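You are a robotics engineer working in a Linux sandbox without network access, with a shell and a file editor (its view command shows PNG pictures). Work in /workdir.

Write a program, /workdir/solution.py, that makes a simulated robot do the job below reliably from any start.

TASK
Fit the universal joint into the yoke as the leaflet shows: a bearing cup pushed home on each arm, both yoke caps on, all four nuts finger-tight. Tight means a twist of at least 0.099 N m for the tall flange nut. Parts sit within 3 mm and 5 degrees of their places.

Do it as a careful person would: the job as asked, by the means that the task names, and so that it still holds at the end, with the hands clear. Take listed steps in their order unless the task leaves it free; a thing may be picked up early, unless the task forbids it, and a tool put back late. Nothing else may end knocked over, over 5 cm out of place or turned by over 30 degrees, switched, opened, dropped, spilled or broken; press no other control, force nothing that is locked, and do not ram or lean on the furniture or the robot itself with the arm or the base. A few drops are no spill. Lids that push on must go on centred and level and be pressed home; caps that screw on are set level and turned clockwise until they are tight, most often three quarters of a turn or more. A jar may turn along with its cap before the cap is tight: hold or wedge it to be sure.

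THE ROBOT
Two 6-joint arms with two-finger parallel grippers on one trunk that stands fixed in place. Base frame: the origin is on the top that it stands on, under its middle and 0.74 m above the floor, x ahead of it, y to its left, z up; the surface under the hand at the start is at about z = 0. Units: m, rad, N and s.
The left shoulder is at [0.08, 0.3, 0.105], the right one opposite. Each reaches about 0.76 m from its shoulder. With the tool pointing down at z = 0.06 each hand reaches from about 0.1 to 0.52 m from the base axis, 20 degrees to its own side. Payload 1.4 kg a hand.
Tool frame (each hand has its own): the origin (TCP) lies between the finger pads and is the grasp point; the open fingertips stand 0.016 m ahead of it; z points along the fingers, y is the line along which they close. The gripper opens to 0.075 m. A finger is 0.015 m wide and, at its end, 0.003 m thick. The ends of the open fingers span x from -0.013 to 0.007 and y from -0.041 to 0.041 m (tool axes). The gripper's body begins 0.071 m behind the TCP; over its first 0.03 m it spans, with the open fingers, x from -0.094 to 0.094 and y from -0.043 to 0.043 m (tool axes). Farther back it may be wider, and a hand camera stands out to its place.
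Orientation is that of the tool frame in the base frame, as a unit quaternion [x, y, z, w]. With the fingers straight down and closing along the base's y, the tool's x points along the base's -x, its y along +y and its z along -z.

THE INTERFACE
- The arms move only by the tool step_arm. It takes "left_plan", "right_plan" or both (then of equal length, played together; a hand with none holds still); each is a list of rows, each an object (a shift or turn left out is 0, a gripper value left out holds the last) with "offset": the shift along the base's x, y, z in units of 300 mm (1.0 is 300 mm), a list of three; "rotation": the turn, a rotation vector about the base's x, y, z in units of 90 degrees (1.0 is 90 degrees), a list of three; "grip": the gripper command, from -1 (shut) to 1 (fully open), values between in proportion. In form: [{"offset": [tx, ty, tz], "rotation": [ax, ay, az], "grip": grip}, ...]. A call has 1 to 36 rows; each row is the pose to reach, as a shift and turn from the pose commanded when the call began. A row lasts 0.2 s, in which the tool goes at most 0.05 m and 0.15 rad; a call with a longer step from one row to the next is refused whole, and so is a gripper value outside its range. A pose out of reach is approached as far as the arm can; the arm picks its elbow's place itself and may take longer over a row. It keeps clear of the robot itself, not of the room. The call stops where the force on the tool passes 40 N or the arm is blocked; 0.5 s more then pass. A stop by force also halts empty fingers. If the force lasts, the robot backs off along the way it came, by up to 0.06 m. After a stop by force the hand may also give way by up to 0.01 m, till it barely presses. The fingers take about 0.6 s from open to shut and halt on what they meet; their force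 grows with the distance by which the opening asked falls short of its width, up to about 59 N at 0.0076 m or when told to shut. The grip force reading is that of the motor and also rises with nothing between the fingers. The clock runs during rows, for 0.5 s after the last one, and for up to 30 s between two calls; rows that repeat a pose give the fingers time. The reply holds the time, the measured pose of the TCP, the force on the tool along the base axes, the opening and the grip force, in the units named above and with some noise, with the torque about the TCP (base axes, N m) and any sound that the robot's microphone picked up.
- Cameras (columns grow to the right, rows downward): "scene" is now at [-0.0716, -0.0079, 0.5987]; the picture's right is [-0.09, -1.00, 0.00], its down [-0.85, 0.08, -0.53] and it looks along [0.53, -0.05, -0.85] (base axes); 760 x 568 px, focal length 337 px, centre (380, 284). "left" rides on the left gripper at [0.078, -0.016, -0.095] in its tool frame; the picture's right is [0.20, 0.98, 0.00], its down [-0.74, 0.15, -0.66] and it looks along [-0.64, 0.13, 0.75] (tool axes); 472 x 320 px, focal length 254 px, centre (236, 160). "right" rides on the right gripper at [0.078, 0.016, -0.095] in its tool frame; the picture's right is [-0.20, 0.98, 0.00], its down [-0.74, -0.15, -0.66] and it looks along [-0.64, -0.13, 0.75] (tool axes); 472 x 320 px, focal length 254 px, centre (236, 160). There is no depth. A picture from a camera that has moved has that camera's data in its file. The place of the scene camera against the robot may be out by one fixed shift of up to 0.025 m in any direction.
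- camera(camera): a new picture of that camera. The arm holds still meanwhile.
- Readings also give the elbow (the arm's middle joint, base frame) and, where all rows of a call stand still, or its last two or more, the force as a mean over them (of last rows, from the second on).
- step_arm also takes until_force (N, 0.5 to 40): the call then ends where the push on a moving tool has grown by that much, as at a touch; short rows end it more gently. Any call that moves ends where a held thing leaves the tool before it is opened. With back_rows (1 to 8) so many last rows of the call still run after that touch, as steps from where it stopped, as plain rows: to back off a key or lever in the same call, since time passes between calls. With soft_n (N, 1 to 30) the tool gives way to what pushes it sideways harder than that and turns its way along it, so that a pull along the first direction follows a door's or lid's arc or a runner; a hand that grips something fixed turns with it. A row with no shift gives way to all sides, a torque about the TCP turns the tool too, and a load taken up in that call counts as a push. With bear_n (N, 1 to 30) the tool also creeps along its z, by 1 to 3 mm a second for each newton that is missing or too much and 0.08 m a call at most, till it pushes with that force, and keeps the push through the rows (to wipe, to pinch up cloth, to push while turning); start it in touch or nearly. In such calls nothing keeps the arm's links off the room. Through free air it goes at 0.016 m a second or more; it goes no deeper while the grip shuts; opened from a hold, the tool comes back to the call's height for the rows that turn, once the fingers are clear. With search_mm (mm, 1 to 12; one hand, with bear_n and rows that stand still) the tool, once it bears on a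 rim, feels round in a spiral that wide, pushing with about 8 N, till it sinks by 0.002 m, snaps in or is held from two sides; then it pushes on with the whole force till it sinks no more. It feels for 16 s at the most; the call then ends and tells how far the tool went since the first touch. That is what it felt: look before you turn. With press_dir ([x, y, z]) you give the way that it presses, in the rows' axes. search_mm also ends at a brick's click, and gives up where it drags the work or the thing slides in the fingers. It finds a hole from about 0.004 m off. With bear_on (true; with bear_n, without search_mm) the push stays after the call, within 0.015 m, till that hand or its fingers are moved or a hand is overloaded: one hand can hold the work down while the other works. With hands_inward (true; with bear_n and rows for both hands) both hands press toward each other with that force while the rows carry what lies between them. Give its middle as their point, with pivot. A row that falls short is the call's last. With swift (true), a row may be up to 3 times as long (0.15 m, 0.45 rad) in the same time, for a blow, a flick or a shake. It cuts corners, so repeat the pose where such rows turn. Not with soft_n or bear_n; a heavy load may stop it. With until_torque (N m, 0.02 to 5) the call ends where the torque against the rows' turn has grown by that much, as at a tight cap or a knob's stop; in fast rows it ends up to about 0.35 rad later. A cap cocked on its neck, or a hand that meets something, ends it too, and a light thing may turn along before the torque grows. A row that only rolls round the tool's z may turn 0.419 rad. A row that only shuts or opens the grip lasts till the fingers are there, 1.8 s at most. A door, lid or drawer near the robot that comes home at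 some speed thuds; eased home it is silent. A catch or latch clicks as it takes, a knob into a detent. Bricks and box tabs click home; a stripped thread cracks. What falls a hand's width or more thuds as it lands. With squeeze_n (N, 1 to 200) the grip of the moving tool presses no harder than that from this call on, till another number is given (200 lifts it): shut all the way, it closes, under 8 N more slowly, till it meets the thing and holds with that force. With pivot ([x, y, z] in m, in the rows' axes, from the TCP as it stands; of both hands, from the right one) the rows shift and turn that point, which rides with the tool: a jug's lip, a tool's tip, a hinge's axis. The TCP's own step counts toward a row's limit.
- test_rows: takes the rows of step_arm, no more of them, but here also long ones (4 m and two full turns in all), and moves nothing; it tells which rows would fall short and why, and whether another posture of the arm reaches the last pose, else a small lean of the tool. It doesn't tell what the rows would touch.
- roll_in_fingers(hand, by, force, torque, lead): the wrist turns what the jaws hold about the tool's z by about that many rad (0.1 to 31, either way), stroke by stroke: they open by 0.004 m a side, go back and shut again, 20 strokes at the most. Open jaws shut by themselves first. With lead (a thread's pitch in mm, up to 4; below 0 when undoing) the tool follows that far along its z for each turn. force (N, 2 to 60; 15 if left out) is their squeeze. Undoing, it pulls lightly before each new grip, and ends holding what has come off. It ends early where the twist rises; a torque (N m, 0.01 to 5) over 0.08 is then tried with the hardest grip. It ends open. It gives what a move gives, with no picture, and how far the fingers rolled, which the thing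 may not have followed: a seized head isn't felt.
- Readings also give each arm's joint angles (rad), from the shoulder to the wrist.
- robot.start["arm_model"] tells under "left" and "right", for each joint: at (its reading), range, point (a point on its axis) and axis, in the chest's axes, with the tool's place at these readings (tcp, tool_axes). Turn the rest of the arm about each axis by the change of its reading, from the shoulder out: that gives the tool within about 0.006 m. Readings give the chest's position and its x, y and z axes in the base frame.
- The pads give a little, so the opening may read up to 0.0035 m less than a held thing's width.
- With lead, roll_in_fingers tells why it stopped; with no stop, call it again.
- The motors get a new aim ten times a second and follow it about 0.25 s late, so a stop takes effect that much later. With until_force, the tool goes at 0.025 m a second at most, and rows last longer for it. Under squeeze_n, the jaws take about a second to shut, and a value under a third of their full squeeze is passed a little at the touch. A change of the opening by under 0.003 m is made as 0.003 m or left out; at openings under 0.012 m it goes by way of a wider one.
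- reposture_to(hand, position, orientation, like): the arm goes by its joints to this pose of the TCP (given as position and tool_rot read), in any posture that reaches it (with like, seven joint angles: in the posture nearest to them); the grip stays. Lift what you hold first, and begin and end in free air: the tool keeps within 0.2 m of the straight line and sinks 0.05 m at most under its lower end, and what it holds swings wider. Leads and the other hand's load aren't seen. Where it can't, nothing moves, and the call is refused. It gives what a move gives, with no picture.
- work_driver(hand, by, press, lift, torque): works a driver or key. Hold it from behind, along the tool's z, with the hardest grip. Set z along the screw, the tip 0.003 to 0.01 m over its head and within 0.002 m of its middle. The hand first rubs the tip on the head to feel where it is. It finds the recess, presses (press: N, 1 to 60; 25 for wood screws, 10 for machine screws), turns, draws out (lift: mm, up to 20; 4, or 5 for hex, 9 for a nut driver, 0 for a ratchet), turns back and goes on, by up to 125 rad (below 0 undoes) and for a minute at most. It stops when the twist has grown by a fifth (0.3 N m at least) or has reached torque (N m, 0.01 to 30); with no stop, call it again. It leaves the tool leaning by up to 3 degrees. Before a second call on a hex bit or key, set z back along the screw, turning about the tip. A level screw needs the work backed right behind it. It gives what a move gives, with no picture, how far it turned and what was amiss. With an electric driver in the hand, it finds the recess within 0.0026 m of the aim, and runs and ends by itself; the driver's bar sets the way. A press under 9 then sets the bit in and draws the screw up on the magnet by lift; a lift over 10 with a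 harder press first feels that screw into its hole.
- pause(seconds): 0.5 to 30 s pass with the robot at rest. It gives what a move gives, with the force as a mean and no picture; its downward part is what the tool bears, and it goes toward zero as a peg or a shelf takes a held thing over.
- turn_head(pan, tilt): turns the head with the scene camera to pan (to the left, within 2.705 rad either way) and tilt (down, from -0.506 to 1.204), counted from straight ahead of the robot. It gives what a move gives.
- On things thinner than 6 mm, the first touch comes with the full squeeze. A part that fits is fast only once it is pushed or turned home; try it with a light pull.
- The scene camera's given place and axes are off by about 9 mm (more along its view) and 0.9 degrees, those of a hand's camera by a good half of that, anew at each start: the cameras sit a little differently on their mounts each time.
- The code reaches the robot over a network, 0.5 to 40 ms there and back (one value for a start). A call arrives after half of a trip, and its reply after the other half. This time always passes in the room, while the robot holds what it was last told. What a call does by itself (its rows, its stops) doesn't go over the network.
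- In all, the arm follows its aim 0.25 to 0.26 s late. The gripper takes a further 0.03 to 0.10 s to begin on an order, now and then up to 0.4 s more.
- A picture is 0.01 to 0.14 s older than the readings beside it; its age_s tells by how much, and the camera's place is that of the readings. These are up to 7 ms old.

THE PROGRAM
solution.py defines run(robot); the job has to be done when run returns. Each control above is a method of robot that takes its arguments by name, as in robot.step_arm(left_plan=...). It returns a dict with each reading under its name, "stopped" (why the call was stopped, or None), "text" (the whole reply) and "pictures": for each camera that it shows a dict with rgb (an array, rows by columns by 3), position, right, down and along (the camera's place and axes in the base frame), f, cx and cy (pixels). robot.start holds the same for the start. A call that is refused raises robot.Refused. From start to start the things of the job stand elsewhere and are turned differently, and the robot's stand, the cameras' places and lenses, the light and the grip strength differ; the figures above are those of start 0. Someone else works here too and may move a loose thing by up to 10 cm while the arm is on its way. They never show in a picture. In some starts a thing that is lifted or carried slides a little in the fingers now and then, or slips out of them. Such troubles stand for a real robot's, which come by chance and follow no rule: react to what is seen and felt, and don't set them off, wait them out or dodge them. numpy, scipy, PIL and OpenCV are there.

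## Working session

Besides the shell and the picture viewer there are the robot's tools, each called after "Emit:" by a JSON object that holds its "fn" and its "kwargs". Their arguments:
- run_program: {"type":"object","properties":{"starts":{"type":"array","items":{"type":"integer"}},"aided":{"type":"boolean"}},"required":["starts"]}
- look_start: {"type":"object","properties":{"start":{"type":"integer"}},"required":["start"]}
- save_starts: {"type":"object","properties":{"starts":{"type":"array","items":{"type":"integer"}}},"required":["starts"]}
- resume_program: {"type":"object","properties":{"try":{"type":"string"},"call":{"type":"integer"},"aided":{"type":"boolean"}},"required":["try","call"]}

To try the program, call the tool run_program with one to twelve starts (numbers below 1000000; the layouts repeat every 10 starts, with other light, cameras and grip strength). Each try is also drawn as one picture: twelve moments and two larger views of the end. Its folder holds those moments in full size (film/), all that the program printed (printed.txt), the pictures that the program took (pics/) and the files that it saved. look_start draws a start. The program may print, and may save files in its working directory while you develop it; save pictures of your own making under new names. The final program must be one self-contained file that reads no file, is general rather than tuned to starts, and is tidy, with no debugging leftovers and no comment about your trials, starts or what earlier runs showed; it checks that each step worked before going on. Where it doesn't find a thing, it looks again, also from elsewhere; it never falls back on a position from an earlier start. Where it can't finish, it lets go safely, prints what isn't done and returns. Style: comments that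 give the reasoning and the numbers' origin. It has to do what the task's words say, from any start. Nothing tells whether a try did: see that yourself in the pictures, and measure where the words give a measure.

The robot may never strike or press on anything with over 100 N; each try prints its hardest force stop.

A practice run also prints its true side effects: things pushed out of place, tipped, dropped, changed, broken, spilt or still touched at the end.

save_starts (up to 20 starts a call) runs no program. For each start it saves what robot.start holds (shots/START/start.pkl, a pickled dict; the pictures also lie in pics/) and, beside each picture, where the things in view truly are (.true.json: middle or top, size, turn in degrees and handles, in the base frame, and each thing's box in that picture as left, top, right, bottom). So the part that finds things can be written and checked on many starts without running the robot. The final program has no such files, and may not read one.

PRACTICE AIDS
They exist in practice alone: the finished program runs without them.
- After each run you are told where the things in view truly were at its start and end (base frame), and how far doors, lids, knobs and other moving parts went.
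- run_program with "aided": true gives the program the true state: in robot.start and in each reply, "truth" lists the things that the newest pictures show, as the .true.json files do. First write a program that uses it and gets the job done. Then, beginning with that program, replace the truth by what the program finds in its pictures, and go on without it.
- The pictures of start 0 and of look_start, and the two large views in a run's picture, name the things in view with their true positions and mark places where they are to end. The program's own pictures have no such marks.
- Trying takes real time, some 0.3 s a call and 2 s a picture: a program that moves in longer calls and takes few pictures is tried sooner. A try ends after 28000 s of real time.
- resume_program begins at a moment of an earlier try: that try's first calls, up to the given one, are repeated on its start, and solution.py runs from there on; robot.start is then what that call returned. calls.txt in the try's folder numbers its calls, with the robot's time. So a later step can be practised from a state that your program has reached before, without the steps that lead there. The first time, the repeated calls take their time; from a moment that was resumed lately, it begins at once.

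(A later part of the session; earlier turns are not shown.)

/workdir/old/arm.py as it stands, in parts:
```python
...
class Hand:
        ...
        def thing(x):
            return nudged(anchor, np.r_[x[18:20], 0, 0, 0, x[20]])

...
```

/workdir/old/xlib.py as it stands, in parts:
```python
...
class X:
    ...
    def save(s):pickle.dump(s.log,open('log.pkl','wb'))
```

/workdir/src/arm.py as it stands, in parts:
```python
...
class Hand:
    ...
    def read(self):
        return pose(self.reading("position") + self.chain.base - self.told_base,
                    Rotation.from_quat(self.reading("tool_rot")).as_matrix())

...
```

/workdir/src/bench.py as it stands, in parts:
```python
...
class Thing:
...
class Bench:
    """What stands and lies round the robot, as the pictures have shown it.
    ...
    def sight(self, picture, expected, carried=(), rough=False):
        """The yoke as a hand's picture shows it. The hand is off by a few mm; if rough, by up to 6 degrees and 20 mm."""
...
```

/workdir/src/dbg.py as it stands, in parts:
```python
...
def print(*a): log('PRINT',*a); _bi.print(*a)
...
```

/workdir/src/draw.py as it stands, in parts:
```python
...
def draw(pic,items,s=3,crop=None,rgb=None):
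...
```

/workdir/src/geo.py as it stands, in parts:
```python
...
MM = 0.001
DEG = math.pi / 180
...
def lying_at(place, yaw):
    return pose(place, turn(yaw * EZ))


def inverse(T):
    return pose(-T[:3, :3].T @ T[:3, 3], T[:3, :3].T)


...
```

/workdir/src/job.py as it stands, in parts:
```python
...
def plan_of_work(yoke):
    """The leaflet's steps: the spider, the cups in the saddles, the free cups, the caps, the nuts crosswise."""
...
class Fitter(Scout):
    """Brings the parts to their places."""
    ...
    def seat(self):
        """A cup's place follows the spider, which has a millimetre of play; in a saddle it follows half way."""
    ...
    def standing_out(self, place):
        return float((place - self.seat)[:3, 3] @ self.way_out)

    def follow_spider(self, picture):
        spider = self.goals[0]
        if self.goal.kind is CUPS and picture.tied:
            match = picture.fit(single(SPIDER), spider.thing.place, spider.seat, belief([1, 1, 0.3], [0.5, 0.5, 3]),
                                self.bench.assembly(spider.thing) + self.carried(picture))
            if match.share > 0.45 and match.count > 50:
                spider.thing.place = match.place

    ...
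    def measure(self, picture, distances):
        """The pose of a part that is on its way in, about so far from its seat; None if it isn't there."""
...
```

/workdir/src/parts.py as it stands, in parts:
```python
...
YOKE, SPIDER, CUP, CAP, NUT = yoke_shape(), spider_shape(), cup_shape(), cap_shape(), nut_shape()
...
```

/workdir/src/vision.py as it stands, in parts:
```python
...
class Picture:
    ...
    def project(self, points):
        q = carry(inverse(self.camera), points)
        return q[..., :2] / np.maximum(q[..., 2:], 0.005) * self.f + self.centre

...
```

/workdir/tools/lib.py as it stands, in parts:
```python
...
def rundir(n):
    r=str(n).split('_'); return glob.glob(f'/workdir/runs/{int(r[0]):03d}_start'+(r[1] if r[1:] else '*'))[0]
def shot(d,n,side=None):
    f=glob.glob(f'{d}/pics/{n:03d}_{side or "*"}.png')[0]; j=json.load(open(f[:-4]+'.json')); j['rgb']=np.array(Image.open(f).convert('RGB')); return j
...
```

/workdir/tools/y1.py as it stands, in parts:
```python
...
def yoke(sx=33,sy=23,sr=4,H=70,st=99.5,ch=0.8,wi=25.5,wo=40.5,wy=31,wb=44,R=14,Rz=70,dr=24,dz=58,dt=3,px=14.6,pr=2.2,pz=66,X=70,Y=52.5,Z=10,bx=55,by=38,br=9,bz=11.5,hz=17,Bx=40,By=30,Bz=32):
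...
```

Emit:
{"fn": "run_program", "kwargs": {"starts": [80,81,82,83,84,85,86,87,88,89,90,91], "aided": false}}

```text
start 80: the program ran to its end; ended at 2292 s after 1202 calls; force stops 0; side effects: none; picture: runs/049_start80/film.png
truly, at the start (base frame, m): new joint spider middle [0.285, 0.007, 0.012], turned 167.0 degrees; bearing cup middle [0.314, -0.264, 0.022], turned -36.0 degrees; bearing cup middle [0.36, -0.296, 0.022], turned -36.0 degrees; bearing cup middle [0.405, -0.329, 0.022], turned -36.0 degrees; bearing cup middle [0.45, -0.362, 0.022], turned -36.0 degrees; yoke cap middle [0.217, 0.09, 0.01], turned -96.0 degrees; yoke cap middle [0.175, 0.16, 0.01], turned 166.0 degrees; tall flange nut middle [0.385, -0.044, 0.007], turned 90.0 degrees; tall flange nut middle [0.409, -0.232, 0.007], turned 94.0 degrees; tall flange nut middle [0.159, -0.143, 0.007], turned 134.0 degrees; tall flange nut middle [0.328, -0.377, 0.015], turned 149.0 degrees; joint parts board middle [0.364, -0.339, 0.008], turned -36.0 degrees; scrap tray middle [0.555, -0.449, 0.015], turned -45.0 degrees; universal joint leaflet middle [0.463, 0.071, 0.133], turned -46.0 degrees; new float middle [0.619, -0.569, 0.01], turned -45.0 degrees
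truly, at the end (base frame, m): new joint spider middle [0.225, -0.119, 0.066], turned 135.0 degrees; bearing cup middle [0.248, -0.142, 0.066], turned 45.0 degrees; bearing cup middle [0.202, -0.142, 0.066], turned -45.0 degrees; bearing cup middle [0.202, -0.096, 0.066], turned -135.0 degrees; bearing cup middle [0.249, -0.096, 0.066], turned 135.0 degrees; yoke cap middle [0.249, -0.143, 0.076], turned -135.0 degrees; yoke cap middle [0.203, -0.097, 0.076], turned -135.0 degrees; tall flange nut middle [0.266, -0.127, 0.092], turned 28.0 degrees; tall flange nut middle [0.187, -0.113, 0.092], turned 147.0 degrees; tall flange nut middle [0.219, -0.081, 0.092], turned -35.0 degrees; tall flange nut middle [0.233, -0.16, 0.092], turned 87.0 degrees; joint parts board middle [0.364, -0.339, 0.008], turned -36.0 degrees; scrap tray middle [0.555, -0.449, 0.015], turned -45.0 degrees; new float middle [0.619, -0.569, 0.01], turned -45.0 degrees; brown float middle [0.682, -0.506, 0.01], turned -45.0 degrees; universal joint leaflet middle [0.463, 0.071, 0.133], turned -46.0 degrees
Working on the fourth nut: stopped in row 3 (right hand): the held thing left the tool; the commanded pose is now the measured one.
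Working on the fourth nut: the nut has slipped out of the fingers.
The joint is fitted and the nuts are tight.

start 81: the program ran to its end; ended at 549 s after 307 calls; force stops 0; side effects: none; picture: runs/049_start81/film.png
truly, at the start (base frame, m): new joint spider middle [0.214, 0.04, 0.012], turned 157.0 degrees; bearing cup middle [0.359, -0.176, 0.022], turned -50.0 degrees; bearing cup middle [0.395, -0.219, 0.022], turned -50.0 degrees; bearing cup middle [0.431, -0.262, 0.022], turned -50.0 degrees; bearing cup middle [0.467, -0.305, 0.022], turned -50.0 degrees; yoke cap middle [0.116, 0.001, 0.01], turned -12.0 degrees; yoke cap middle [0.106, -0.17, 0.01], turned -39.0 degrees; tall flange nut middle [0.183, -0.212, 0.007], turned 79.0 degrees; tall flange nut middle [0.305, -0.409, 0.007], turned -99.0 degrees; tall flange nut middle [0.592, -0.27, 0.007], turned -17.0 degrees; joint parts board middle [0.388, -0.261, 0.008], turned -50.0 degrees; scrap tray middle [0.555, -0.449, 0.015], turned -45.0 degrees; universal joint leaflet middle [0.493, 0.064, 0.133], turned -58.0 degrees; new float middle [0.619, -0.569, 0.01], turned -45.0 degrees; brown float middle [0.682, -0.506, 0.01], turned -45.0 degrees
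truly, at the end (base frame, m): new joint spider middle [0.227, -0.121, 0.066], turned 45.0 degrees; bearing cup middle [0.251, -0.145, 0.066], turned 45.0 degrees; bearing cup middle [0.135, -0.03, 0.009], turned -122.0 degrees; bearing cup middle [0.43, -0.262, 0.022], turned -50.0 degrees; bearing cup middle [0.204, -0.098, 0.066], turned -135.0 degrees; yoke cap middle [0.116, 0.001, 0.01], turned -12.0 degrees; yoke cap middle [0.106, -0.17, 0.01], turned -39.0 degrees; tall flange nut middle [0.183, -0.212, 0.007], turned 79.0 degrees; tall flange nut middle [0.305, -0.409, 0.007], turned -99.0 degrees; tall flange nut middle [0.592, -0.27, 0.007], turned -17.0 degrees; tall flange nut middle [0.275, -0.183, 0.007], turned 37.0 degrees; joint parts board middle [0.388, -0.261, 0.008], turned -50.0 degrees; scrap tray middle [0.555, -0.449, 0.015], turned -45.0 degrees; new float middle [0.619, -0.569, 0.01], turned -45.0 degrees; brown float middle [0.682, -0.506, 0.01], turned -45.0 degrees; universal joint leaflet middle [0.493, 0.064, 0.133], turned -58.0 degrees
Working on the cup of the second saddle: stopped in row 29 (right hand): the held thing left the tool; the commanded pose is now the measured one.
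Working on the cup of the second saddle: the cup has slipped out of the fingers.
Stopped: the cup of the second saddle does not go home.
Not done: the cup of the second saddle, the cup of the first free arm, the cup of the second free arm, the first cap, the second cap, the first nut, the second nut, the third nut, the fourth nut.

start 82: the program ran to its end; ended at 1755 s after 996 calls; force stops 0; side effects: none; picture: runs/049_start82/film.png
truly, at the start (base frame, m): new joint spider middle [0.154, 0.006, 0.012], turned -22.0 degrees; bearing cup middle [0.225, -0.27, 0.022], turned -94.0 degrees; bearing cup middle [0.221, -0.326, 0.022], turned -94.0 degrees; yoke cap middle [0.359, 0.048, 0.01], turned 4.0 degrees; yoke cap middle [0.148, 0.163, 0.01], turned -8.0 degrees; tall flange nut middle [0.28, -0.38, 0.007], turned 33.0 degrees; tall flange nut middle [0.363, -0.105, 0.007], turned -75.0 degrees; tall flange nut middle [0.259, -0.197, 0.007], turned -156.0 degrees; joint parts board middle [0.187, -0.352, 0.008], turned -94.0 degrees; universal joint leaflet middle [0.571, -0.068, 0.133], turned -98.0 degrees; scrap tray middle [0.275, -0.56, 0.015], turned -90.0 degrees; brown float middle [0.325, -0.69, 0.01], turned -90.0 degrees; new float middle [0.235, -0.69, 0.01], turned -90.0 degrees
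truly, at the end (base frame, m): new joint spider middle [0.275, -0.096, 0.066], turned 0.0 degrees; bearing cup middle [0.275, -0.063, 0.066], turned 180.0 degrees; bearing cup middle [0.275, -0.128, 0.066], turned 0.0 degrees; bearing cup middle [0.308, -0.096, 0.066], turned 90.0 degrees; bearing cup middle [0.243, -0.096, 0.066], turned -90.0 degrees; yoke cap middle [0.275, -0.129, 0.076], turned 0.0 degrees; yoke cap middle [0.275, -0.062, 0.076], turned 180.0 degrees; tall flange nut middle [0.252, -0.062, 0.092], turned 108.0 degrees; tall flange nut middle [0.298, -0.128, 0.092], turned 102.0 degrees; tall flange nut middle [0.252, -0.128, 0.092], turned -136.0 degrees; tall flange nut middle [0.298, -0.062, 0.092], turned -138.0 degrees; scrap tray middle [0.275, -0.56, 0.015], turned -90.0 degrees; joint parts board middle [0.187, -0.352, 0.008], turned -94.0 degrees; brown float middle [0.325, -0.69, 0.01], turned -90.0 degrees; new float middle [0.235, -0.69, 0.01], turned -90.0 degrees; universal joint leaflet middle [0.571, -0.068, 0.133], turned -98.0 degrees
Working on the first nut: the nut is no longer where it was.
The joint is fitted and the nuts are tight.

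start 83: the program ran to its end; ended at 1916 s after 1330 calls; force stops 0; side effects: none; picture: runs/049_start83/film.png
truly, at the start (base frame, m): new joint spider middle [0.191, -0.35, 0.012], turned 131.0 degrees; bearing cup middle [0.369, -0.311, 0.022], turned -46.0 degrees; bearing cup middle [0.408, -0.351, 0.022], turned -46.0 degrees; bearing cup middle [0.447, -0.391, 0.022], turned -46.0 degrees; bearing cup middle [0.486, -0.431, 0.022], turned -46.0 degrees; yoke cap middle [0.312, -0.079, 0.01], turned -154.0 degrees; yoke cap middle [0.034, 0.156, 0.01], turned -102.0 degrees; tall flange nut middle [0.308, -0.444, 0.007], turned -7.0 degrees; tall flange nut middle [0.216, -0.048, 0.007], turned -128.0 degrees; tall flange nut middle [0.397, -0.172, 0.007], turned 83.0 degrees; tall flange nut middle [0.546, -0.309, 0.007], turned -164.0 degrees; joint parts board middle [0.405, -0.394, 0.008], turned -46.0 degrees; scrap tray middle [0.555, -0.52, 0.015], turned -45.0 degrees; universal joint leaflet middle [0.484, 0.036, 0.133], turned -39.0 degrees; brown float middle [0.682, -0.576, 0.01], turned -45.0 degrees; new float middle [0.619, -0.64, 0.01], turned -45.0 degrees
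truly, at the end (base frame, m): new joint spider middle [0.227, -0.191, 0.066], turned 135.0 degrees; bearing cup middle [0.204, -0.168, 0.066], turned -135.0 degrees; bearing cup middle [0.25, -0.168, 0.066], turned -45.0 degrees; bearing cup middle [0.204, -0.214, 0.066], turned -45.0 degrees; yoke cap middle [0.25, -0.214, 0.076], turned -134.0 degrees; yoke cap middle [0.016, -0.138, 0.008], turned -60.0 degrees; tall flange nut middle [0.308, -0.444, 0.007], turned -7.0 degrees; tall flange nut middle [0.29, 0.007, 0.007], turned -140.0 degrees; tall flange nut middle [0.397, -0.172, 0.007], turned 83.0 degrees; tall flange nut middle [0.546, -0.309, 0.007], turned -164.0 degrees; joint parts board middle [0.405, -0.394, 0.008], turned -46.0 degrees; scrap tray middle [0.555, -0.52, 0.015], turned -45.0 degrees; new float middle [0.619, -0.64, 0.01], turned -45.0 degrees; brown float middle [0.682, -0.576, 0.01], turned -45.0 degrees; universal joint leaflet middle [0.484, 0.036, 0.133], turned -39.0 degrees
Working on the cup of the first saddle: the cup of the first saddle does not go in.
Working on the cup of the first saddle: the cup of the first saddle does not go in.
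Working on the cup of the first saddle: the spider has turned aside.
Working on the cup of the first free arm: stopped in row 24 (right hand): the held thing left the tool; the commanded pose is now the measured one.
Working on the cup of the first free arm: the cup has slipped out of the fingers.
Working on the second cap: stopped in row 22 (right hand): the held thing left the tool; the commanded pose is now the measured one.
Working on the second cap: the cap has slipped out of the fingers.
Stopped: the second cap takes too many steps.
Not done: the second cap, the first nut, the second nut, the third nut, the fourth nut.

start 84: the program ran to its end; ended at 1696 s after 989 calls; force stops 0; side effects: none; picture: runs/049_start84/film.png
truly, at the start (base frame, m): new joint spider middle [0.175, 0.176, 0.012], turned -137.0 degrees; bearing cup middle [0.263, -0.201, 0.022], turned -90.0 degrees; bearing cup middle [0.263, -0.257, 0.022], turned -90.0 degrees; bearing cup middle [0.263, -0.313, 0.022], turned -90.0 degrees; bearing cup middle [0.262, -0.369, 0.022], turned -90.0 degrees; yoke cap middle [0.222, 0.08, 0.01], turned 173.0 degrees; yoke cap middle [0.413, 0.262, 0.01], turned -24.0 degrees; tall flange nut middle [0.142, -0.447, 0.007], turned -141.0 degrees; tall flange nut middle [0.365, -0.203, 0.007], turned 70.0 degrees; tall flange nut middle [0.389, -0.002, 0.007], turned 126.0 degrees; tall flange nut middle [0.161, -0.052, 0.007], turned 172.0 degrees; joint parts board middle [0.231, -0.285, 0.008], turned -90.0 degrees; universal joint leaflet middle [0.535, -0.06, 0.133], turned -90.0 degrees; scrap tray middle [0.275, -0.51, 0.015], turned -90.0 degrees; brown float middle [0.325, -0.64, 0.01], turned -90.0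 degrees; new float middle [0.235, -0.64, 0.01], turned -90.0 degrees
truly, at the end (base frame, m): new joint spider middle [0.275, -0.046, 0.066], turned -180.0 degrees; bearing cup middle [0.308, -0.046, 0.066], turned 90.0 degrees; bearing cup middle [0.275, -0.013, 0.066], turned -180.0 degrees; bearing cup middle [0.243, -0.046, 0.066], turned -90.0 degrees; yoke cap middle [0.275, -0.077, 0.076], turned 180.0 degrees; yoke cap middle [0.275, -0.012, 0.076], turned 0.0 degrees; tall flange nut middle [0.252, -0.078, 0.092], turned -19.0 degrees; tall flange nut middle [0.252, -0.012, 0.092], turned 42.0 degrees; tall flange nut middle [0.298, -0.012, 0.092], turned 100.0 degrees; tall flange nut middle [0.298, -0.078, 0.092], turned 102.0 degrees; joint parts board middle [0.231, -0.285, 0.008], turned -90.0 degrees; scrap tray middle [0.275, -0.51, 0.015], turned -90.0 degrees; brown float middle [0.325, -0.64, 0.01], turned -90.0 degrees; universal joint leaflet middle [0.535, -0.06, 0.133], turned -90.0 degrees; new float middle [0.235, -0.64, 0.01], turned -90.0 degrees
Working on the second nut: the nut is no longer where it was.
The joint is fitted and the nuts are tight.

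start 85: the program ran to its end; ended at 1933 s after 1137 calls; force stops 0; side effects: none; picture: runs/049_start85/film.png
truly, at the start (base frame, m): new joint spider middle [0.314, 0.206, 0.012], turned -77.0 degrees; bearing cup middle [0.296, -0.2, 0.022], turned -83.0 degrees; bearing cup middle [0.302, -0.255, 0.022], turned -83.0 degrees; bearing cup middle [0.309, -0.311, 0.022], turned -83.0 degrees; bearing cup middle [0.315, -0.367, 0.022], turned -83.0 degrees; yoke cap middle [0.165, 0.318, 0.01], turned 175.0 degrees; yoke cap middle [0.436, -0.045, 0.01], turned -133.0 degrees; tall flange nut middle [0.262, -0.219, 0.015], turned -145.0 degrees; tall flange nut middle [0.16, -0.241, 0.007], turned 174.0 degrees; tall flange nut middle [0.175, -0.097, 0.007], turned 58.0 degrees; tall flange nut middle [0.372, -0.138, 0.007], turned 176.0 degrees; joint parts board middle [0.274, -0.287, 0.008], turned -83.0 degrees; scrap tray middle [0.275, -0.51, 0.015], turned -90.0 degrees; universal joint leaflet middle [0.614, 0.04, 0.133], turned -94.0 degrees; brown float middle [0.325, -0.64, 0.01], turned -90.0 degrees; new float middle [0.235, -0.64, 0.01], turned -90.0 degrees
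truly, at the end (base frame, m): new joint spider middle [0.276, -0.045, 0.066], turned -90.0 degrees; bearing cup middle [0.243, -0.046, 0.066], turned -90.0 degrees; bearing cup middle [0.308, -0.045, 0.066], turned 90.0 degrees; yoke cap middle [0.275, -0.012, 0.076], turned -1.0 degrees; yoke cap middle [0.276, -0.078, 0.076], turned 180.0 degrees; tall flange nut middle [0.252, -0.012, 0.092], turned -138.0 degrees; tall flange nut middle [0.252, -0.078, 0.092], turned -18.0 degrees; tall flange nut middle [0.298, -0.012, 0.092], turned -18.0 degrees; tall flange nut middle [0.298, -0.078, 0.092], turned 163.0 degrees; joint parts board middle [0.274, -0.287, 0.008], turned -83.0 degrees; scrap tray middle [0.275, -0.51, 0.015], turned -90.0 degrees; brown float middle [0.325, -0.64, 0.01], turned -90.0 degrees; new float middle [0.235, -0.64, 0.01], turned -90.0 degrees; universal joint leaflet middle [0.614, 0.04, 0.133], turned -94.0 degrees
Working on the cup of the second saddle: the cup has slipped out of the fingers.
Working on the cup of the first free arm: the cup has slipped out of the fingers.
Working on the cup of the second free arm: the cup does not lie as it seemed to.
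Working on the cup of the second free arm: stopped in row 16 (left hand): the held thing left the tool; the commanded pose is now the measured one.
Working on the cup of the second free arm: the cup has slipped out of the fingers.
Working on the first cap: the cap has slipped out of the fingers.
Working on the second nut: stopped in row 4 (right hand): the held thing left the tool; the commanded pose is now the measured one.
Working on the second nut: the nut has slipped out of the fingers.
Working on the second nut: there is no way to take the nut.
The joint is fitted and the nuts are tight.

start 86: the program ran to its end; ended at 1794 s after 1077 calls; force stops 0; side effects: none; picture: runs/049_start86/film.png
truly, at the start (base frame, m): new joint spider middle [0.347, -0.018, 0.012], turned 107.0 degrees; bearing cup middle [0.297, -0.362, 0.022], turned -88.0 degrees; bearing cup middle [0.299, -0.418, 0.022], turned -88.0 degrees; bearing cup middle [0.3, -0.474, 0.022], turned -88.0 degrees; bearing cup middle [0.302, -0.53, 0.022], turned -88.0 degrees; yoke cap middle [0.107, -0.103, 0.01], turned -131.0 degrees; yoke cap middle [0.072, 0.119, 0.01], turned -108.0 degrees; tall flange nut middle [-0.037, -0.474, 0.007], turned -43.0 degrees; tall flange nut middle [0.315, -0.289, 0.007], turned -118.0 degrees; tall flange nut middle [0.355, -0.232, 0.007], turned -160.0 degrees; tall flange nut middle [0.263, -0.353, 0.015], turned 134.0 degrees; scrap tray middle [0.225, -0.66, 0.015], turned -90.0 degrees; joint parts board middle [0.267, -0.447, 0.008], turned -88.0 degrees; new float middle [0.185, -0.79, 0.01], turned -90.0 degrees; brown float middle [0.275, -0.79, 0.01], turned -90.0 degrees
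truly, at the end (base frame, m): new joint spider middle [0.225, -0.194, 0.066], turned 90.0 degrees; bearing cup middle [0.258, -0.194, 0.066], turned 90.0 degrees; bearing cup middle [0.193, -0.194, 0.066], turned -90.0 degrees; bearing cup middle [0.225, -0.162, 0.066], turned -180.0 degrees; yoke cap middle [0.225, -0.228, 0.076], turned -180.0 degrees; yoke cap middle [0.225, -0.162, 0.076], turned -180.0 degrees; tall flange nut middle [0.248, -0.162, 0.092], turned 42.0 degrees; tall flange nut middle [0.248, -0.228, 0.092], turned -138.0 degrees; tall flange nut middle [0.202, -0.162, 0.092], turned -138.0 degrees; tall flange nut middle [0.202, -0.228, 0.092], turned 162.0 degrees; scrap tray middle [0.225, -0.66, 0.015], turned -90.0 degrees; joint parts board middle [0.267, -0.446, 0.008], turned -88.0 degrees; new float middle [0.185, -0.79, 0.01], turned -90.0 degrees; brown float middle [0.275, -0.79, 0.01], turned -90.0 degrees; universal joint leaflet middle [0.563, -0.139, 0.133], turned -90.0 degrees
Working on the cup of the second free arm: out of reach.
Working on the second cap: the hand met something.
The joint is fitted and the nuts are tight.

start 87: the program ran to its end; ended at 1838 s after 1103 calls; force stops 0; side effects: none; picture: runs/049_start87/film.png
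truly, at the start (base frame, m): new joint spider middle [0.194, 0.236, 0.012], turned -70.0 degrees; bearing cup middle [0.224, -0.232, 0.022], turned -95.0 degrees; bearing cup middle [0.219, -0.288, 0.022], turned -95.0 degrees; bearing cup middle [0.215, -0.344, 0.022], turned -95.0 degrees; yoke cap middle [0.34, 0.368, 0.01], turned 77.0 degrees; yoke cap middle [0.427, 0.235, 0.01], turned -127.0 degrees; tall flange nut middle [0.303, -0.163, 0.007], turned -79.0 degrees; tall flange nut middle [0.096, 0.001, 0.007], turned -111.0 degrees; tall flange nut middle [0.281, -0.237, 0.007], turned 125.0 degrees; tall flange nut middle [0.158, -0.233, 0.015], turned 87.0 degrees; universal joint leaflet middle [0.58, -0.128, 0.133], turned -99.0 degrees; joint parts board middle [0.185, -0.314, 0.008], turned -95.0 degrees; scrap tray middle [0.275, -0.51, 0.015], turned -90.0 degrees; brown float middle [0.325, -0.64, 0.01], turned -90.0 degrees; new float middle [0.235, -0.64, 0.01], turned -90.0 degrees
truly, at the end (base frame, m): new joint spider middle [0.275, -0.045, 0.066], turned -180.0 degrees; bearing cup middle [0.275, -0.079, 0.066], turned 0.0 degrees; bearing cup middle [0.308, -0.045, 0.066], turned 90.0 degrees; bearing cup middle [0.275, -0.013, 0.066], turned -180.0 degrees; bearing cup middle [0.243, -0.046, 0.066], turned -90.0 degrees; yoke cap middle [0.275, -0.012, 0.076], turned 0.0 degrees; yoke cap middle [0.275, -0.077, 0.076], turned 180.0 degrees; tall flange nut middle [0.298, -0.078, 0.092], turned -150.0 degrees; tall flange nut middle [0.252, -0.012, 0.092], turned 147.0 degrees; tall flange nut middle [0.252, -0.078, 0.092], turned 104.0 degrees; tall flange nut middle [0.298, -0.012, 0.092], turned 103.0 degrees; scrap tray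 middle [0.275, -0.51, 0.015], turned -90.0 degrees; joint parts board middle [0.185, -0.312, 0.008], turned -95.0 degrees; universal joint leaflet middle [0.58, -0.128, 0.133], turned -99.0 degrees; brown float middle [0.325, -0.64, 0.01], turned -90.0 degrees; new float middle [0.235, -0.64, 0.01], turned -90.0 degrees
Working on the second cap: the second cap does not go in.
The joint is fitted and the nuts are tight.

start 88: the program ran to its end; ended at 1583 s after 925 calls; force stops 0; side effects: none; picture: runs/049_start88/film.png
truly, at the start (base frame, m): new joint spider middle [0.407, -0.025, 0.012], turned 99.0 degrees; bearing cup middle [0.316, -0.234, 0.022], turned -90.0 degrees; bearing cup middle [0.315, -0.29, 0.022], turned -90.0 degrees; bearing cup middle [0.315, -0.346, 0.022], turned -90.0 degrees; bearing cup middle [0.314, -0.402, 0.022], turned -90.0 degrees; yoke cap middle [0.418, 0.123, 0.01], turned -116.0 degrees; yoke cap middle [0.398, 0.244, 0.01], turned 141.0 degrees; tall flange nut middle [0.129, -0.229, 0.007], turned 18.0 degrees; tall flange nut middle [0.114, -0.043, 0.007], turned 134.0 degrees; tall flange nut middle [0.411, -0.178, 0.007], turned 34.0 degrees; tall flange nut middle [0.183, -0.073, 0.007], turned -54.0 degrees; joint parts board middle [0.283, -0.319, 0.008], turned -90.0 degrees; scrap tray middle [0.275, -0.51, 0.015], turned -90.0 degrees; universal joint leaflet middle [0.618, -0.109, 0.133], turned -97.0 degrees; brown float middle [0.325, -0.64, 0.01], turned -90.0 degrees; new float middle [0.235, -0.64, 0.01], turned -90.0 degrees
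truly, at the end (base frame, m): new joint spider middle [0.275, -0.045, 0.066], turned 90.0 degrees; bearing cup middle [0.243, -0.045, 0.066], turned -90.0 degrees; bearing cup middle [0.275, -0.079, 0.066], turned 0.0 degrees; bearing cup middle [0.275, -0.013, 0.066], turned -180.0 degrees; bearing cup middle [0.308, -0.046, 0.066], turned 90.0 degrees; yoke cap middle [0.275, -0.078, 0.076], turned 180.0 degrees; yoke cap middle [0.275, -0.012, 0.076], turned -180.0 degrees; tall flange nut middle [0.252, -0.078, 0.092], turned 161.0 degrees; tall flange nut middle [0.298, -0.012, 0.092], turned 43.0 degrees; tall flange nut middle [0.252, -0.012, 0.092], turned 103.0 degrees; tall flange nut middle [0.298, -0.078, 0.092], turned -136.0 degrees; joint parts board middle [0.283, -0.318, 0.008], turned -90.0 degrees; scrap tray middle [0.275, -0.51, 0.015], turned -90.0 degrees; brown float middle [0.325, -0.64, 0.01], turned -90.0 degrees; universal joint leaflet middle [0.618, -0.109, 0.133], turned -97.0 degrees; new float middle [0.235, -0.64, 0.01], turned -90.0 degrees
The joint is fitted and the nuts are tight.

start 89: the program ran to its end; ended at 1573 s after 945 calls; force stops 0; side effects: none; picture: runs/049_start89/film.png
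truly, at the start (base frame, m): new joint spider middle [0.357, -0.038, 0.012], turned 80.0 degrees; bearing cup middle [0.305, -0.289, 0.022], turned -86.0 degrees; bearing cup middle [0.309, -0.345, 0.022], turned -86.0 degrees; bearing cup middle [0.314, -0.401, 0.022], turned -86.0 degrees; yoke cap middle [0.409, 0.051, 0.01], turned 40.0 degrees; yoke cap middle [0.182, 0.176, 0.01], turned 135.0 degrees; tall flange nut middle [0.199, -0.201, 0.007], turned -51.0 degrees; tall flange nut middle [0.132, -0.164, 0.007], turned 67.0 degrees; tall flange nut middle [0.352, -0.221, 0.007], turned -88.0 degrees; joint parts board middle [0.28, -0.376, 0.008], turned -86.0 degrees; universal joint leaflet middle [0.589, -0.161, 0.133], turned -83.0 degrees; scrap tray middle [0.275, -0.61, 0.015], turned -90.0 degrees
truly, at the end (base frame, m): new joint spider middle [0.275, -0.143, 0.066], turned 90.0 degrees; bearing cup middle [0.275, -0.111, 0.066], turned 180.0 degrees; bearing cup middle [0.275, -0.176, 0.066], turned 0.0 degrees; bearing cup middle [0.242, -0.143, 0.066], turned -90.0 degrees; bearing cup middle [0.308, -0.143, 0.066], turned 90.0 degrees; yoke cap middle [0.275, -0.177, 0.076], turned 0.0 degrees; yoke cap middle [0.275, -0.113, 0.076], turned 0.0 degrees; tall flange nut middle [0.252, -0.112, 0.092], turned -78.0 degrees; tall flange nut middle [0.298, -0.112, 0.092], turned -113.0 degrees; tall flange nut middle [0.252, -0.178, 0.092], turned -18.0 degrees; tall flange nut middle [0.298, -0.178, 0.092], turned -137.0 degrees; joint parts board middle [0.28, -0.376, 0.008], turned -86.0 degrees; scrap tray middle [0.275, -0.61, 0.015], turned -90.0 degrees; brown float middle [0.325, -0.74, 0.01], turned -90.0 degrees; new float middle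 [0.235, -0.74, 0.01], turned -90.0 degrees; universal joint leaflet middle [0.589, -0.161, 0.133], turned -83.0 degrees
The joint is fitted and the nuts are tight.

start 90: the program ran to its end; ended at 1761 s after 1004 calls; force stops 0; side effects: none; picture: runs/049_start90/film.png
truly, at the start (base frame, m): new joint spider middle [0.285, 0.007, 0.012], turned 167.0 degrees; bearing cup middle [0.314, -0.264, 0.022], turned -36.0 degrees; bearing cup middle [0.36, -0.296, 0.022], turned -36.0 degrees; bearing cup middle [0.405, -0.329, 0.022], turned -36.0 degrees; bearing cup middle [0.45, -0.362, 0.022], turned -36.0 degrees; yoke cap middle [0.217, 0.09, 0.01], turned -96.0 degrees; yoke cap middle [0.175, 0.16, 0.01], turned 166.0 degrees; tall flange nut middle [0.385, -0.044, 0.007], turned 90.0 degrees; tall flange nut middle [0.409, -0.232, 0.007], turned 94.0 degrees; tall flange nut middle [0.159, -0.143, 0.007], turned 134.0 degrees; tall flange nut middle [0.328, -0.377, 0.015], turned 149.0 degrees; joint parts board middle [0.364, -0.339, 0.008], turned -36.0 degrees; scrap tray middle [0.555, -0.449, 0.015], turned -45.0 degrees; universal joint leaflet middle [0.463, 0.071, 0.133], turned -46.0 degrees; new float middle [0.619, -0.569, 0.01], turned -45.0 degrees
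truly, at the end (base frame, m): new joint spider middle [0.227, -0.12, 0.066], turned 135.0 degrees; bearing cup middle [0.251, -0.144, 0.066], turned 45.0 degrees; bearing cup middle [0.204, -0.098, 0.066], turned -135.0 degrees; bearing cup middle [0.204, -0.144, 0.066], turned -45.0 degrees; bearing cup middle [0.25, -0.097, 0.066], turned 135.0 degrees; yoke cap middle [0.25, -0.143, 0.076], turned -135.0 degrees; yoke cap middle [0.203, -0.097, 0.076], turned -135.0 degrees; tall flange nut middle [0.187, -0.113, 0.092], turned 88.0 degrees; tall flange nut middle [0.219, -0.081, 0.092], turned 146.0 degrees; tall flange nut middle [0.266, -0.127, 0.092], turned 178.0 degrees; tall flange nut middle [0.233, -0.16, 0.092], turned 70.0 degrees; joint parts board middle [0.364, -0.339, 0.008], turned -36.0 degrees; scrap tray middle [0.555, -0.449, 0.015], turned -45.0 degrees; new float middle [0.619, -0.569, 0.01], turned -45.0 degrees; brown float middle [0.682, -0.506, 0.01], turned -45.0 degrees; universal joint leaflet middle [0.463, 0.071, 0.133], turned -46.0 degrees
Working on the cup of the first saddle: the fingers did not close on the cup as they should.
Working on the cup of the first saddle: the fingers did not close on the cup as they should.
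Working on the second cap: the cap is no longer where it was.
The joint is fitted and the nuts are tight.

start 91: the program ran to its end; ended at 1844 s after 1100 calls; force stops 0; side effects: none; picture: runs/049_start91/film.png
truly, at the start (base frame, m): new joint spider middle [0.214, 0.04, 0.012], turned 157.0 degrees; bearing cup middle [0.359, -0.176, 0.022], turned -50.0 degrees; bearing cup middle [0.395, -0.219, 0.022], turned -50.0 degrees; bearing cup middle [0.431, -0.262, 0.022], turned -50.0 degrees; bearing cup middle [0.467, -0.305, 0.022], turned -50.0 degrees; yoke cap middle [0.116, 0.001, 0.01], turned -12.0 degrees; yoke cap middle [0.106, -0.17, 0.01], turned -39.0 degrees; tall flange nut middle [0.183, -0.212, 0.007], turned 79.0 degrees; tall flange nut middle [0.305, -0.409, 0.007], turned -99.0 degrees; tall flange nut middle [0.592, -0.27, 0.007], turned -17.0 degrees; joint parts board middle [0.388, -0.261, 0.008], turned -50.0 degrees; scrap tray middle [0.555, -0.449, 0.015], turned -45.0 degrees; universal joint leaflet middle [0.493, 0.064, 0.133], turned -58.0 degrees; new float middle [0.619, -0.569, 0.01], turned -45.0 degrees; brown float middle [0.682, -0.506, 0.01], turned -45.0 degrees
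truly, at the end (base frame, m): new joint spider middle [0.225, -0.119, 0.066], turned 45.0 degrees; bearing cup middle [0.248, -0.142, 0.066], turned 45.0 degrees; bearing cup middle [0.202, -0.096, 0.066], turned -135.0 degrees; bearing cup middle [0.248, -0.096, 0.066], turned 135.0 degrees; bearing cup middle [0.202, -0.142, 0.066], turned -45.0 degrees; yoke cap middle [0.203, -0.097, 0.076], turned -135.0 degrees; yoke cap middle [0.249, -0.144, 0.076], turned 46.0 degrees; tall flange nut middle [0.187, -0.113, 0.092], turned 148.0 degrees; tall flange nut middle [0.233, -0.16, 0.092], turned -93.0 degrees; tall flange nut middle [0.219, -0.081, 0.092], turned 27.0 degrees; tall flange nut middle [0.266, -0.127, 0.092], turned -154.0 degrees; joint parts board middle [0.389, -0.262, 0.008], turned -50.0 degrees; scrap tray middle [0.555, -0.449, 0.015], turned -45.0 degrees; universal joint leaflet middle [0.493, 0.064, 0.133], turned -58.0 degrees; new float middle [0.619, -0.569, 0.01], turned -45.0 degrees; brown float middle [0.682, -0.506, 0.01], turned -45.0 degrees
Working on the first nut: the hand met something.
Working on the first nut: the hand met something.
Working on the first nut: the hand met something.
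Working on the first nut: the hand met something.
The joint is fitted and the nuts are tight.
```

```bash
cd /workdir && mkdir -p old/src049 && cp src/*.py solution.py old/src049/ && ls runs/049_start81/pics | tail -30 | tr '\n' ' '; sed -n 225,310p runs/049_start81/calls.txt | cut -c1-150 | awk 'NR%1==0' | head -90
```

```text
275_left.json 275_left.png 277_left.json 277_left.png 279_left.json 279_left.png 281_left.json 281_left.png 288_left.json 288_left.png 291_left.json 291_left.png 299_left.json 299_left.png 302_left.json 302_left.png 311_left.json 311_left.png 314_left.json 314_left.png 323_left.json 323_left.png 326_left.json 326_left.png 334_left.json 334_left.png 337_left.json 337_left.png 346_left.json 346_left.png 225 414.1 s camera
226 415.4 s step_arm
227 415.4 s camera
228 417.0 s step_arm
229 417.7 s step_arm
230 419.6 s step_arm
231 419.6 s camera
232 424.2 s step_arm
233 424.2 s camera
234 425.5 s step_arm
235 425.5 s camera
236 426.8 s step_arm
237 426.8 s camera
238 428.1 s step_arm
239 428.1 s camera
240 433.0 s step_arm
241 433.0 s camera
242 437.9 s step_arm
243 437.9 s camera
244 442.9 s step_arm
245 442.9 s camera
246 444.7 s step_arm
247 445.7 s step_arm
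248 447.0 s step_arm
249 448.2 s step_arm
250 454.6 s step_arm
251 454.6 s camera
252 456.1 s step_arm
253 459.7 s step_arm
254 459.7 s camera
255 461.0 s step_arm
256 462.5 s step_arm
257 464.2 s step_arm
258 466.7 s step_arm
259 469.0 s step_arm
260 470.1 s step_arm
261 471.3 s step_arm
262 471.3 s camera
263 473.0 s step_arm
264 475.2 s step_arm
265 475.3 s camera
266 476.6 s step_arm
267 477.7 s step_arm
268 479.4 s step_arm
269 482.1 s step_arm
270 484.4 s step_arm
271 485.8 s step_arm
272 487.8 s step_arm
273 487.8 s camera
274 489.3 s step_arm
275 491.9 s step_arm
276 491.9 s camera
277 493.2 s step_arm
278 494.4 s step_arm
279 496.1 s step_arm
280 499.2 s step_arm
281 501.4 s step_arm
282 502.5 s step_arm
283 505.6 s step_arm
284 505.6 s camera
285 507.1 s step_arm
286 509.4 s step_arm
287 509.4 s camera
288 510.7 s step_arm
289 511.8 s step_arm
290 513.5 s step_arm
291 517.2 s step_arm
292 519.4 s step_arm
293 520.5 s step_arm
294 523.5 s step_arm
295 523.5 s camera
296 524.9 s step_arm
297 527.6 s step_arm
298 527.6 s camera
299 528.9 s step_arm
300 530.0 s step_arm
301 531.8 s step_arm
302 536.1 s step_arm
303 538.4 s step_arm
304 539.5 s step_arm
305 541.2 s step_arm
306 541.2 s camera
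307 548.5 s step_arm
```

View /workdir/runs/049_start81/film.png

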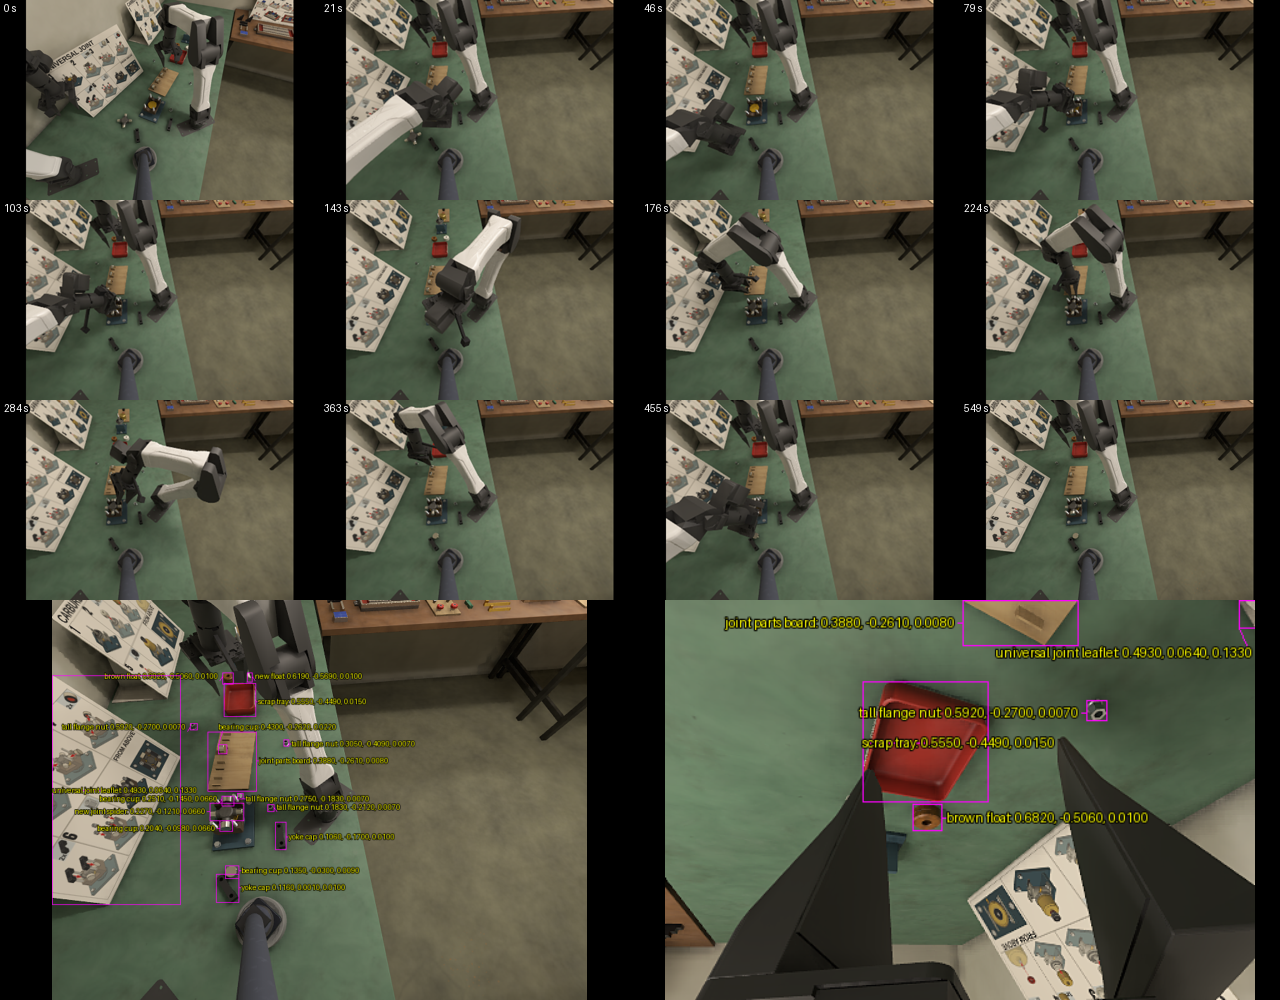

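```bash
cd /workdir && python3 - <<'EOF'
from PIL import Image,ImageDraw
import glob
ns=[288,299,311,323,334,346]
ims=[]
for n in ns:
    im=Image.open(glob.glob(f'runs/049_start81/pics/{n:03d}_*.png')[0]).convert('RGB'); im=im.point(lambda v:min(255,int(v*1.5))).crop((80,0,400,240)).resize((640,480),Image.BICUBIC); ImageDraw.Draw(im).text((4,4),str(n),fill='yellow'); ims.append(im)
S=Image.new('RGB',(1920,960))
for i,im in enumerate(ims): S.paste(im,(i%3*640,i//3*480))
S.save('v/a.png')
EOF
```

```text
(no output)
```

View /workdir/v/a.png

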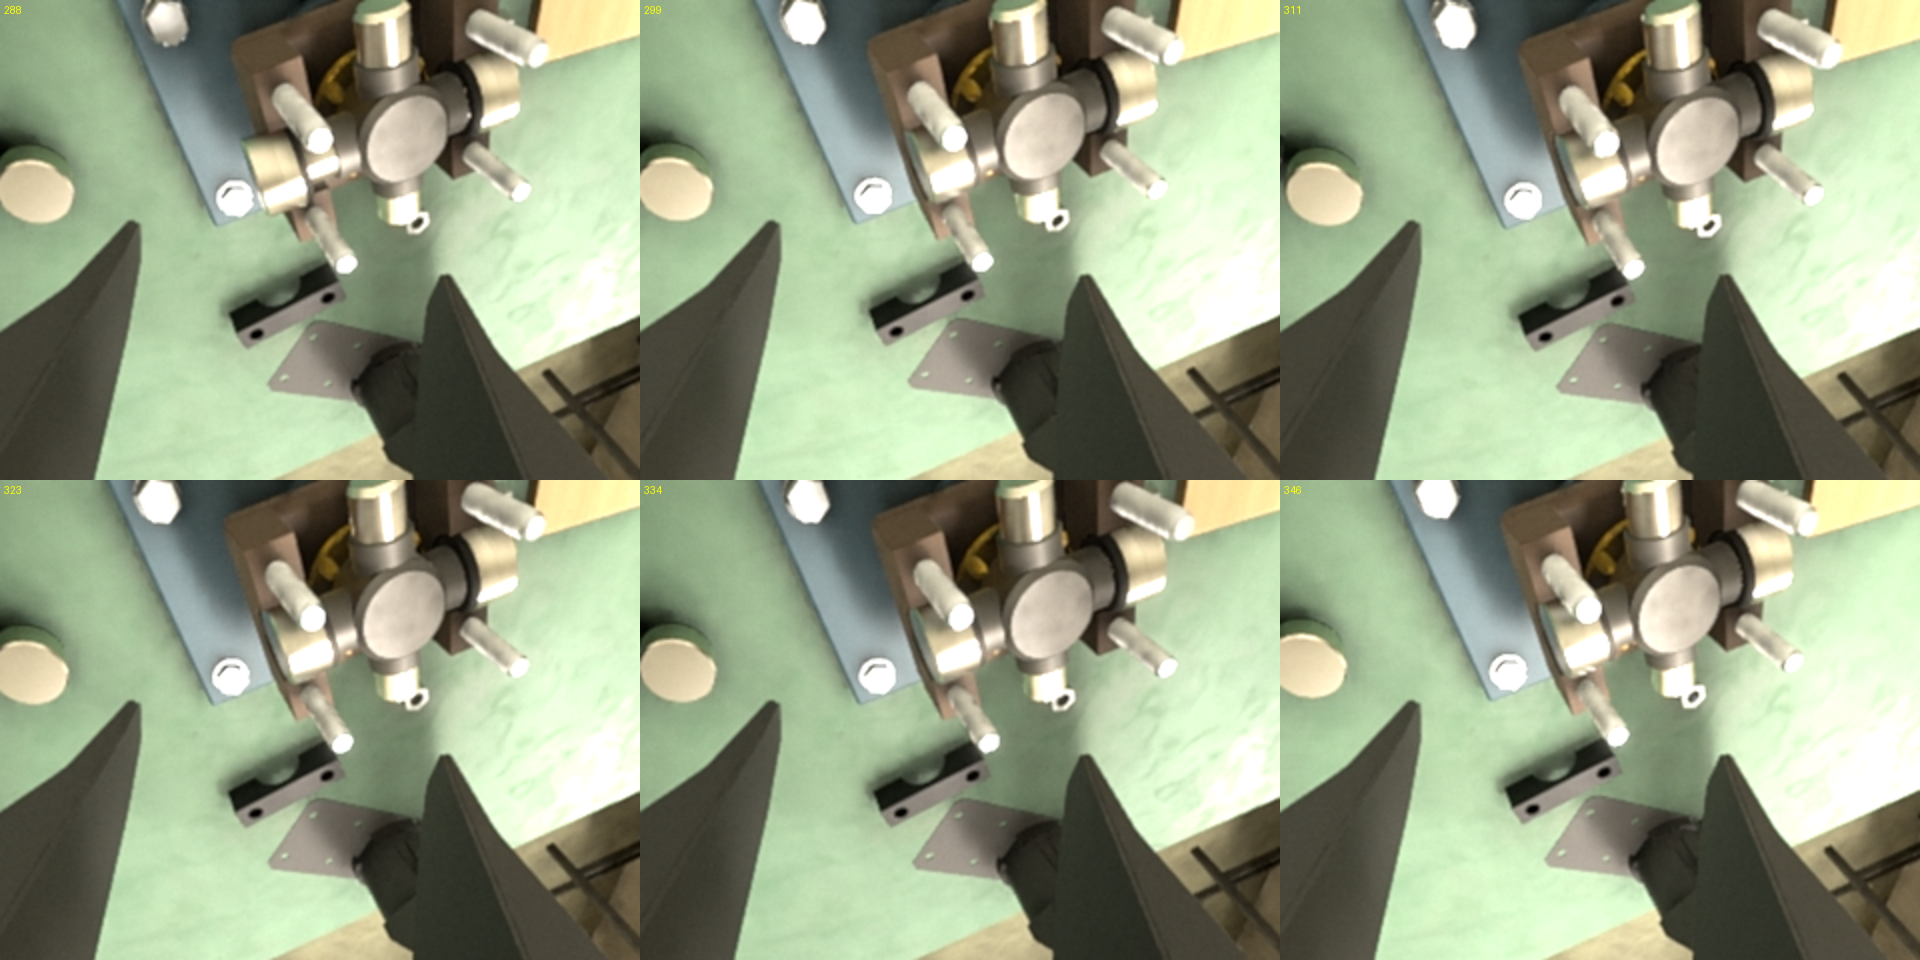

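```bash
cd /workdir && cat > tools/t96.py <<'EOF'
exec(open('/workdir/tools/lib.py').read())
d=rundir('49_81'); yoke=lying_at([0.226,-0.1205,0],-45*DEG); ims=[]
f=Fitter.__new__(Fitter); f.bench=Bench(yoke); f.goals=list(plan_of_work(yoke)); f.held=None
for g in f.goals[:3]: g.thing=Thing(g.kind,g.seat); f.bench.fitted.append(g.thing)
f.goal=f.goals[2]
for n in (288,299,311,323,334,346):
    s=shot(d,n); p=Picture(s); p.in_front=[]; p.rgb=s['rgb']
    m=f.bench.sight(p,yoke,rough=True); p.camera=yoke@inverse(m.place)@p.camera; m=f.bench.sight(p,yoke); p.camera=yoke@inverse(m.place)@p.camera; p.tied=True
    f.follow_spider(p); T=f.measure(p,np.arange(0,0.02,1.5*MM))
    print(n,f'{m.share:.2f}','spider',p6(inverse(f.goals[0].seat)@f.goals[0].thing.place),'cup',None if T is None else (round(f.standing_out(T)*1e3,1),p6(inverse(f.goal.seat)@T)))
    im=draw(p,[(CUP,T if T is not None else f.seat),(SPIDER,f.goals[0].thing.place)],5,rgb=np.clip(s['rgb']*1.2,0,255).astype(np.uint8)); x,y=(p.project(f.seat[:3,3])*5).astype(int); ims.append(im[max(y-200,0):y+200,x-200:x+300])
    if n==299: ims.append(cv2.resize(s['rgb'],None,fx=5,fy=5,interpolation=cv2.INTER_CUBIC)[max(y-200,0):y+200,x-200:x+300])
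Image.fromarray(np.hstack(ims[:4])).save('/workdir/v/a.png')
EOF
python3 tools/t96.py; awk '/def cup_shape/,/def cap_shape/' src/parts.py
```

```text
288 0.85 spider [1.0 0.3 0.1 0.2 -0.1 0.3] cup (9.8, '[-9.3 0.8 0.4 -0.0 -1.5 -0.4]')
299 0.87 spider [1.4 0.2 0.0 0.3 -0.2 -0.0] cup (2.8, '[-2.1 0.5 0.5 -0.0 1.0 -0.8]')
311 0.85 spider [1.3 0.2 0.1 0.2 -0.1 0.7] cup (2.8, '[-2.1 0.6 0.7 -0.0 0.8 -0.8]')
323 0.88 spider [1.4 0.2 0.0 0.2 -0.1 0.3] cup (2.8, '[-2.1 0.3 0.5 0.0 0.9 -0.8]')
334 0.89 spider [1.3 0.2 0.1 0.1 -0.1 0.7] cup (2.9, '[-2.3 0.5 0.6 0.0 0.7 -0.6]')
346 0.87 spider [1.3 0.3 0.0 0.2 -0.0 0.4] cup (2.7, '[-2.1 0.3 0.7 -0.0 1.0 -0.7]')
def cup_shape():
    """The mouth, with its black seal and its red inside, faces +x."""
    s, end, chamfer, seal = Shape(), CUP_HALF * EX, (1 - CUP_HALF) * EX, (CUP_HALF - CUP_SEAL) * EX
    s.rod(-end, chamfer, 12.75, CUP_RADIUS, sides=20)
    s.rod(chamfer, seal, CUP_RADIUS, sides=20)
    s.rod(seal, end, 13, sides=20)
    s.flanks(chamfer, seal, CUP_RADIUS, 7)
    for centre, radius in ((-end, 12.75), (chamfer, CUP_RADIUS), (seal, CUP_RADIUS), (end, 13)):
        s.ring(centre, EX, radius, 36)
    s.paint("dark", np.vstack([circle((seal + end) / 2, EX, 13, 24), circle(end, EX, 11, 12)]))
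    s.paint("red", circle(end, EX, 4.5, 10))
    s.paint("bright", np.vstack([circle(x * EX, EX, CUP_RADIUS, 12) for x in (-5, 2)]))
    return s


def cap_shape():
```

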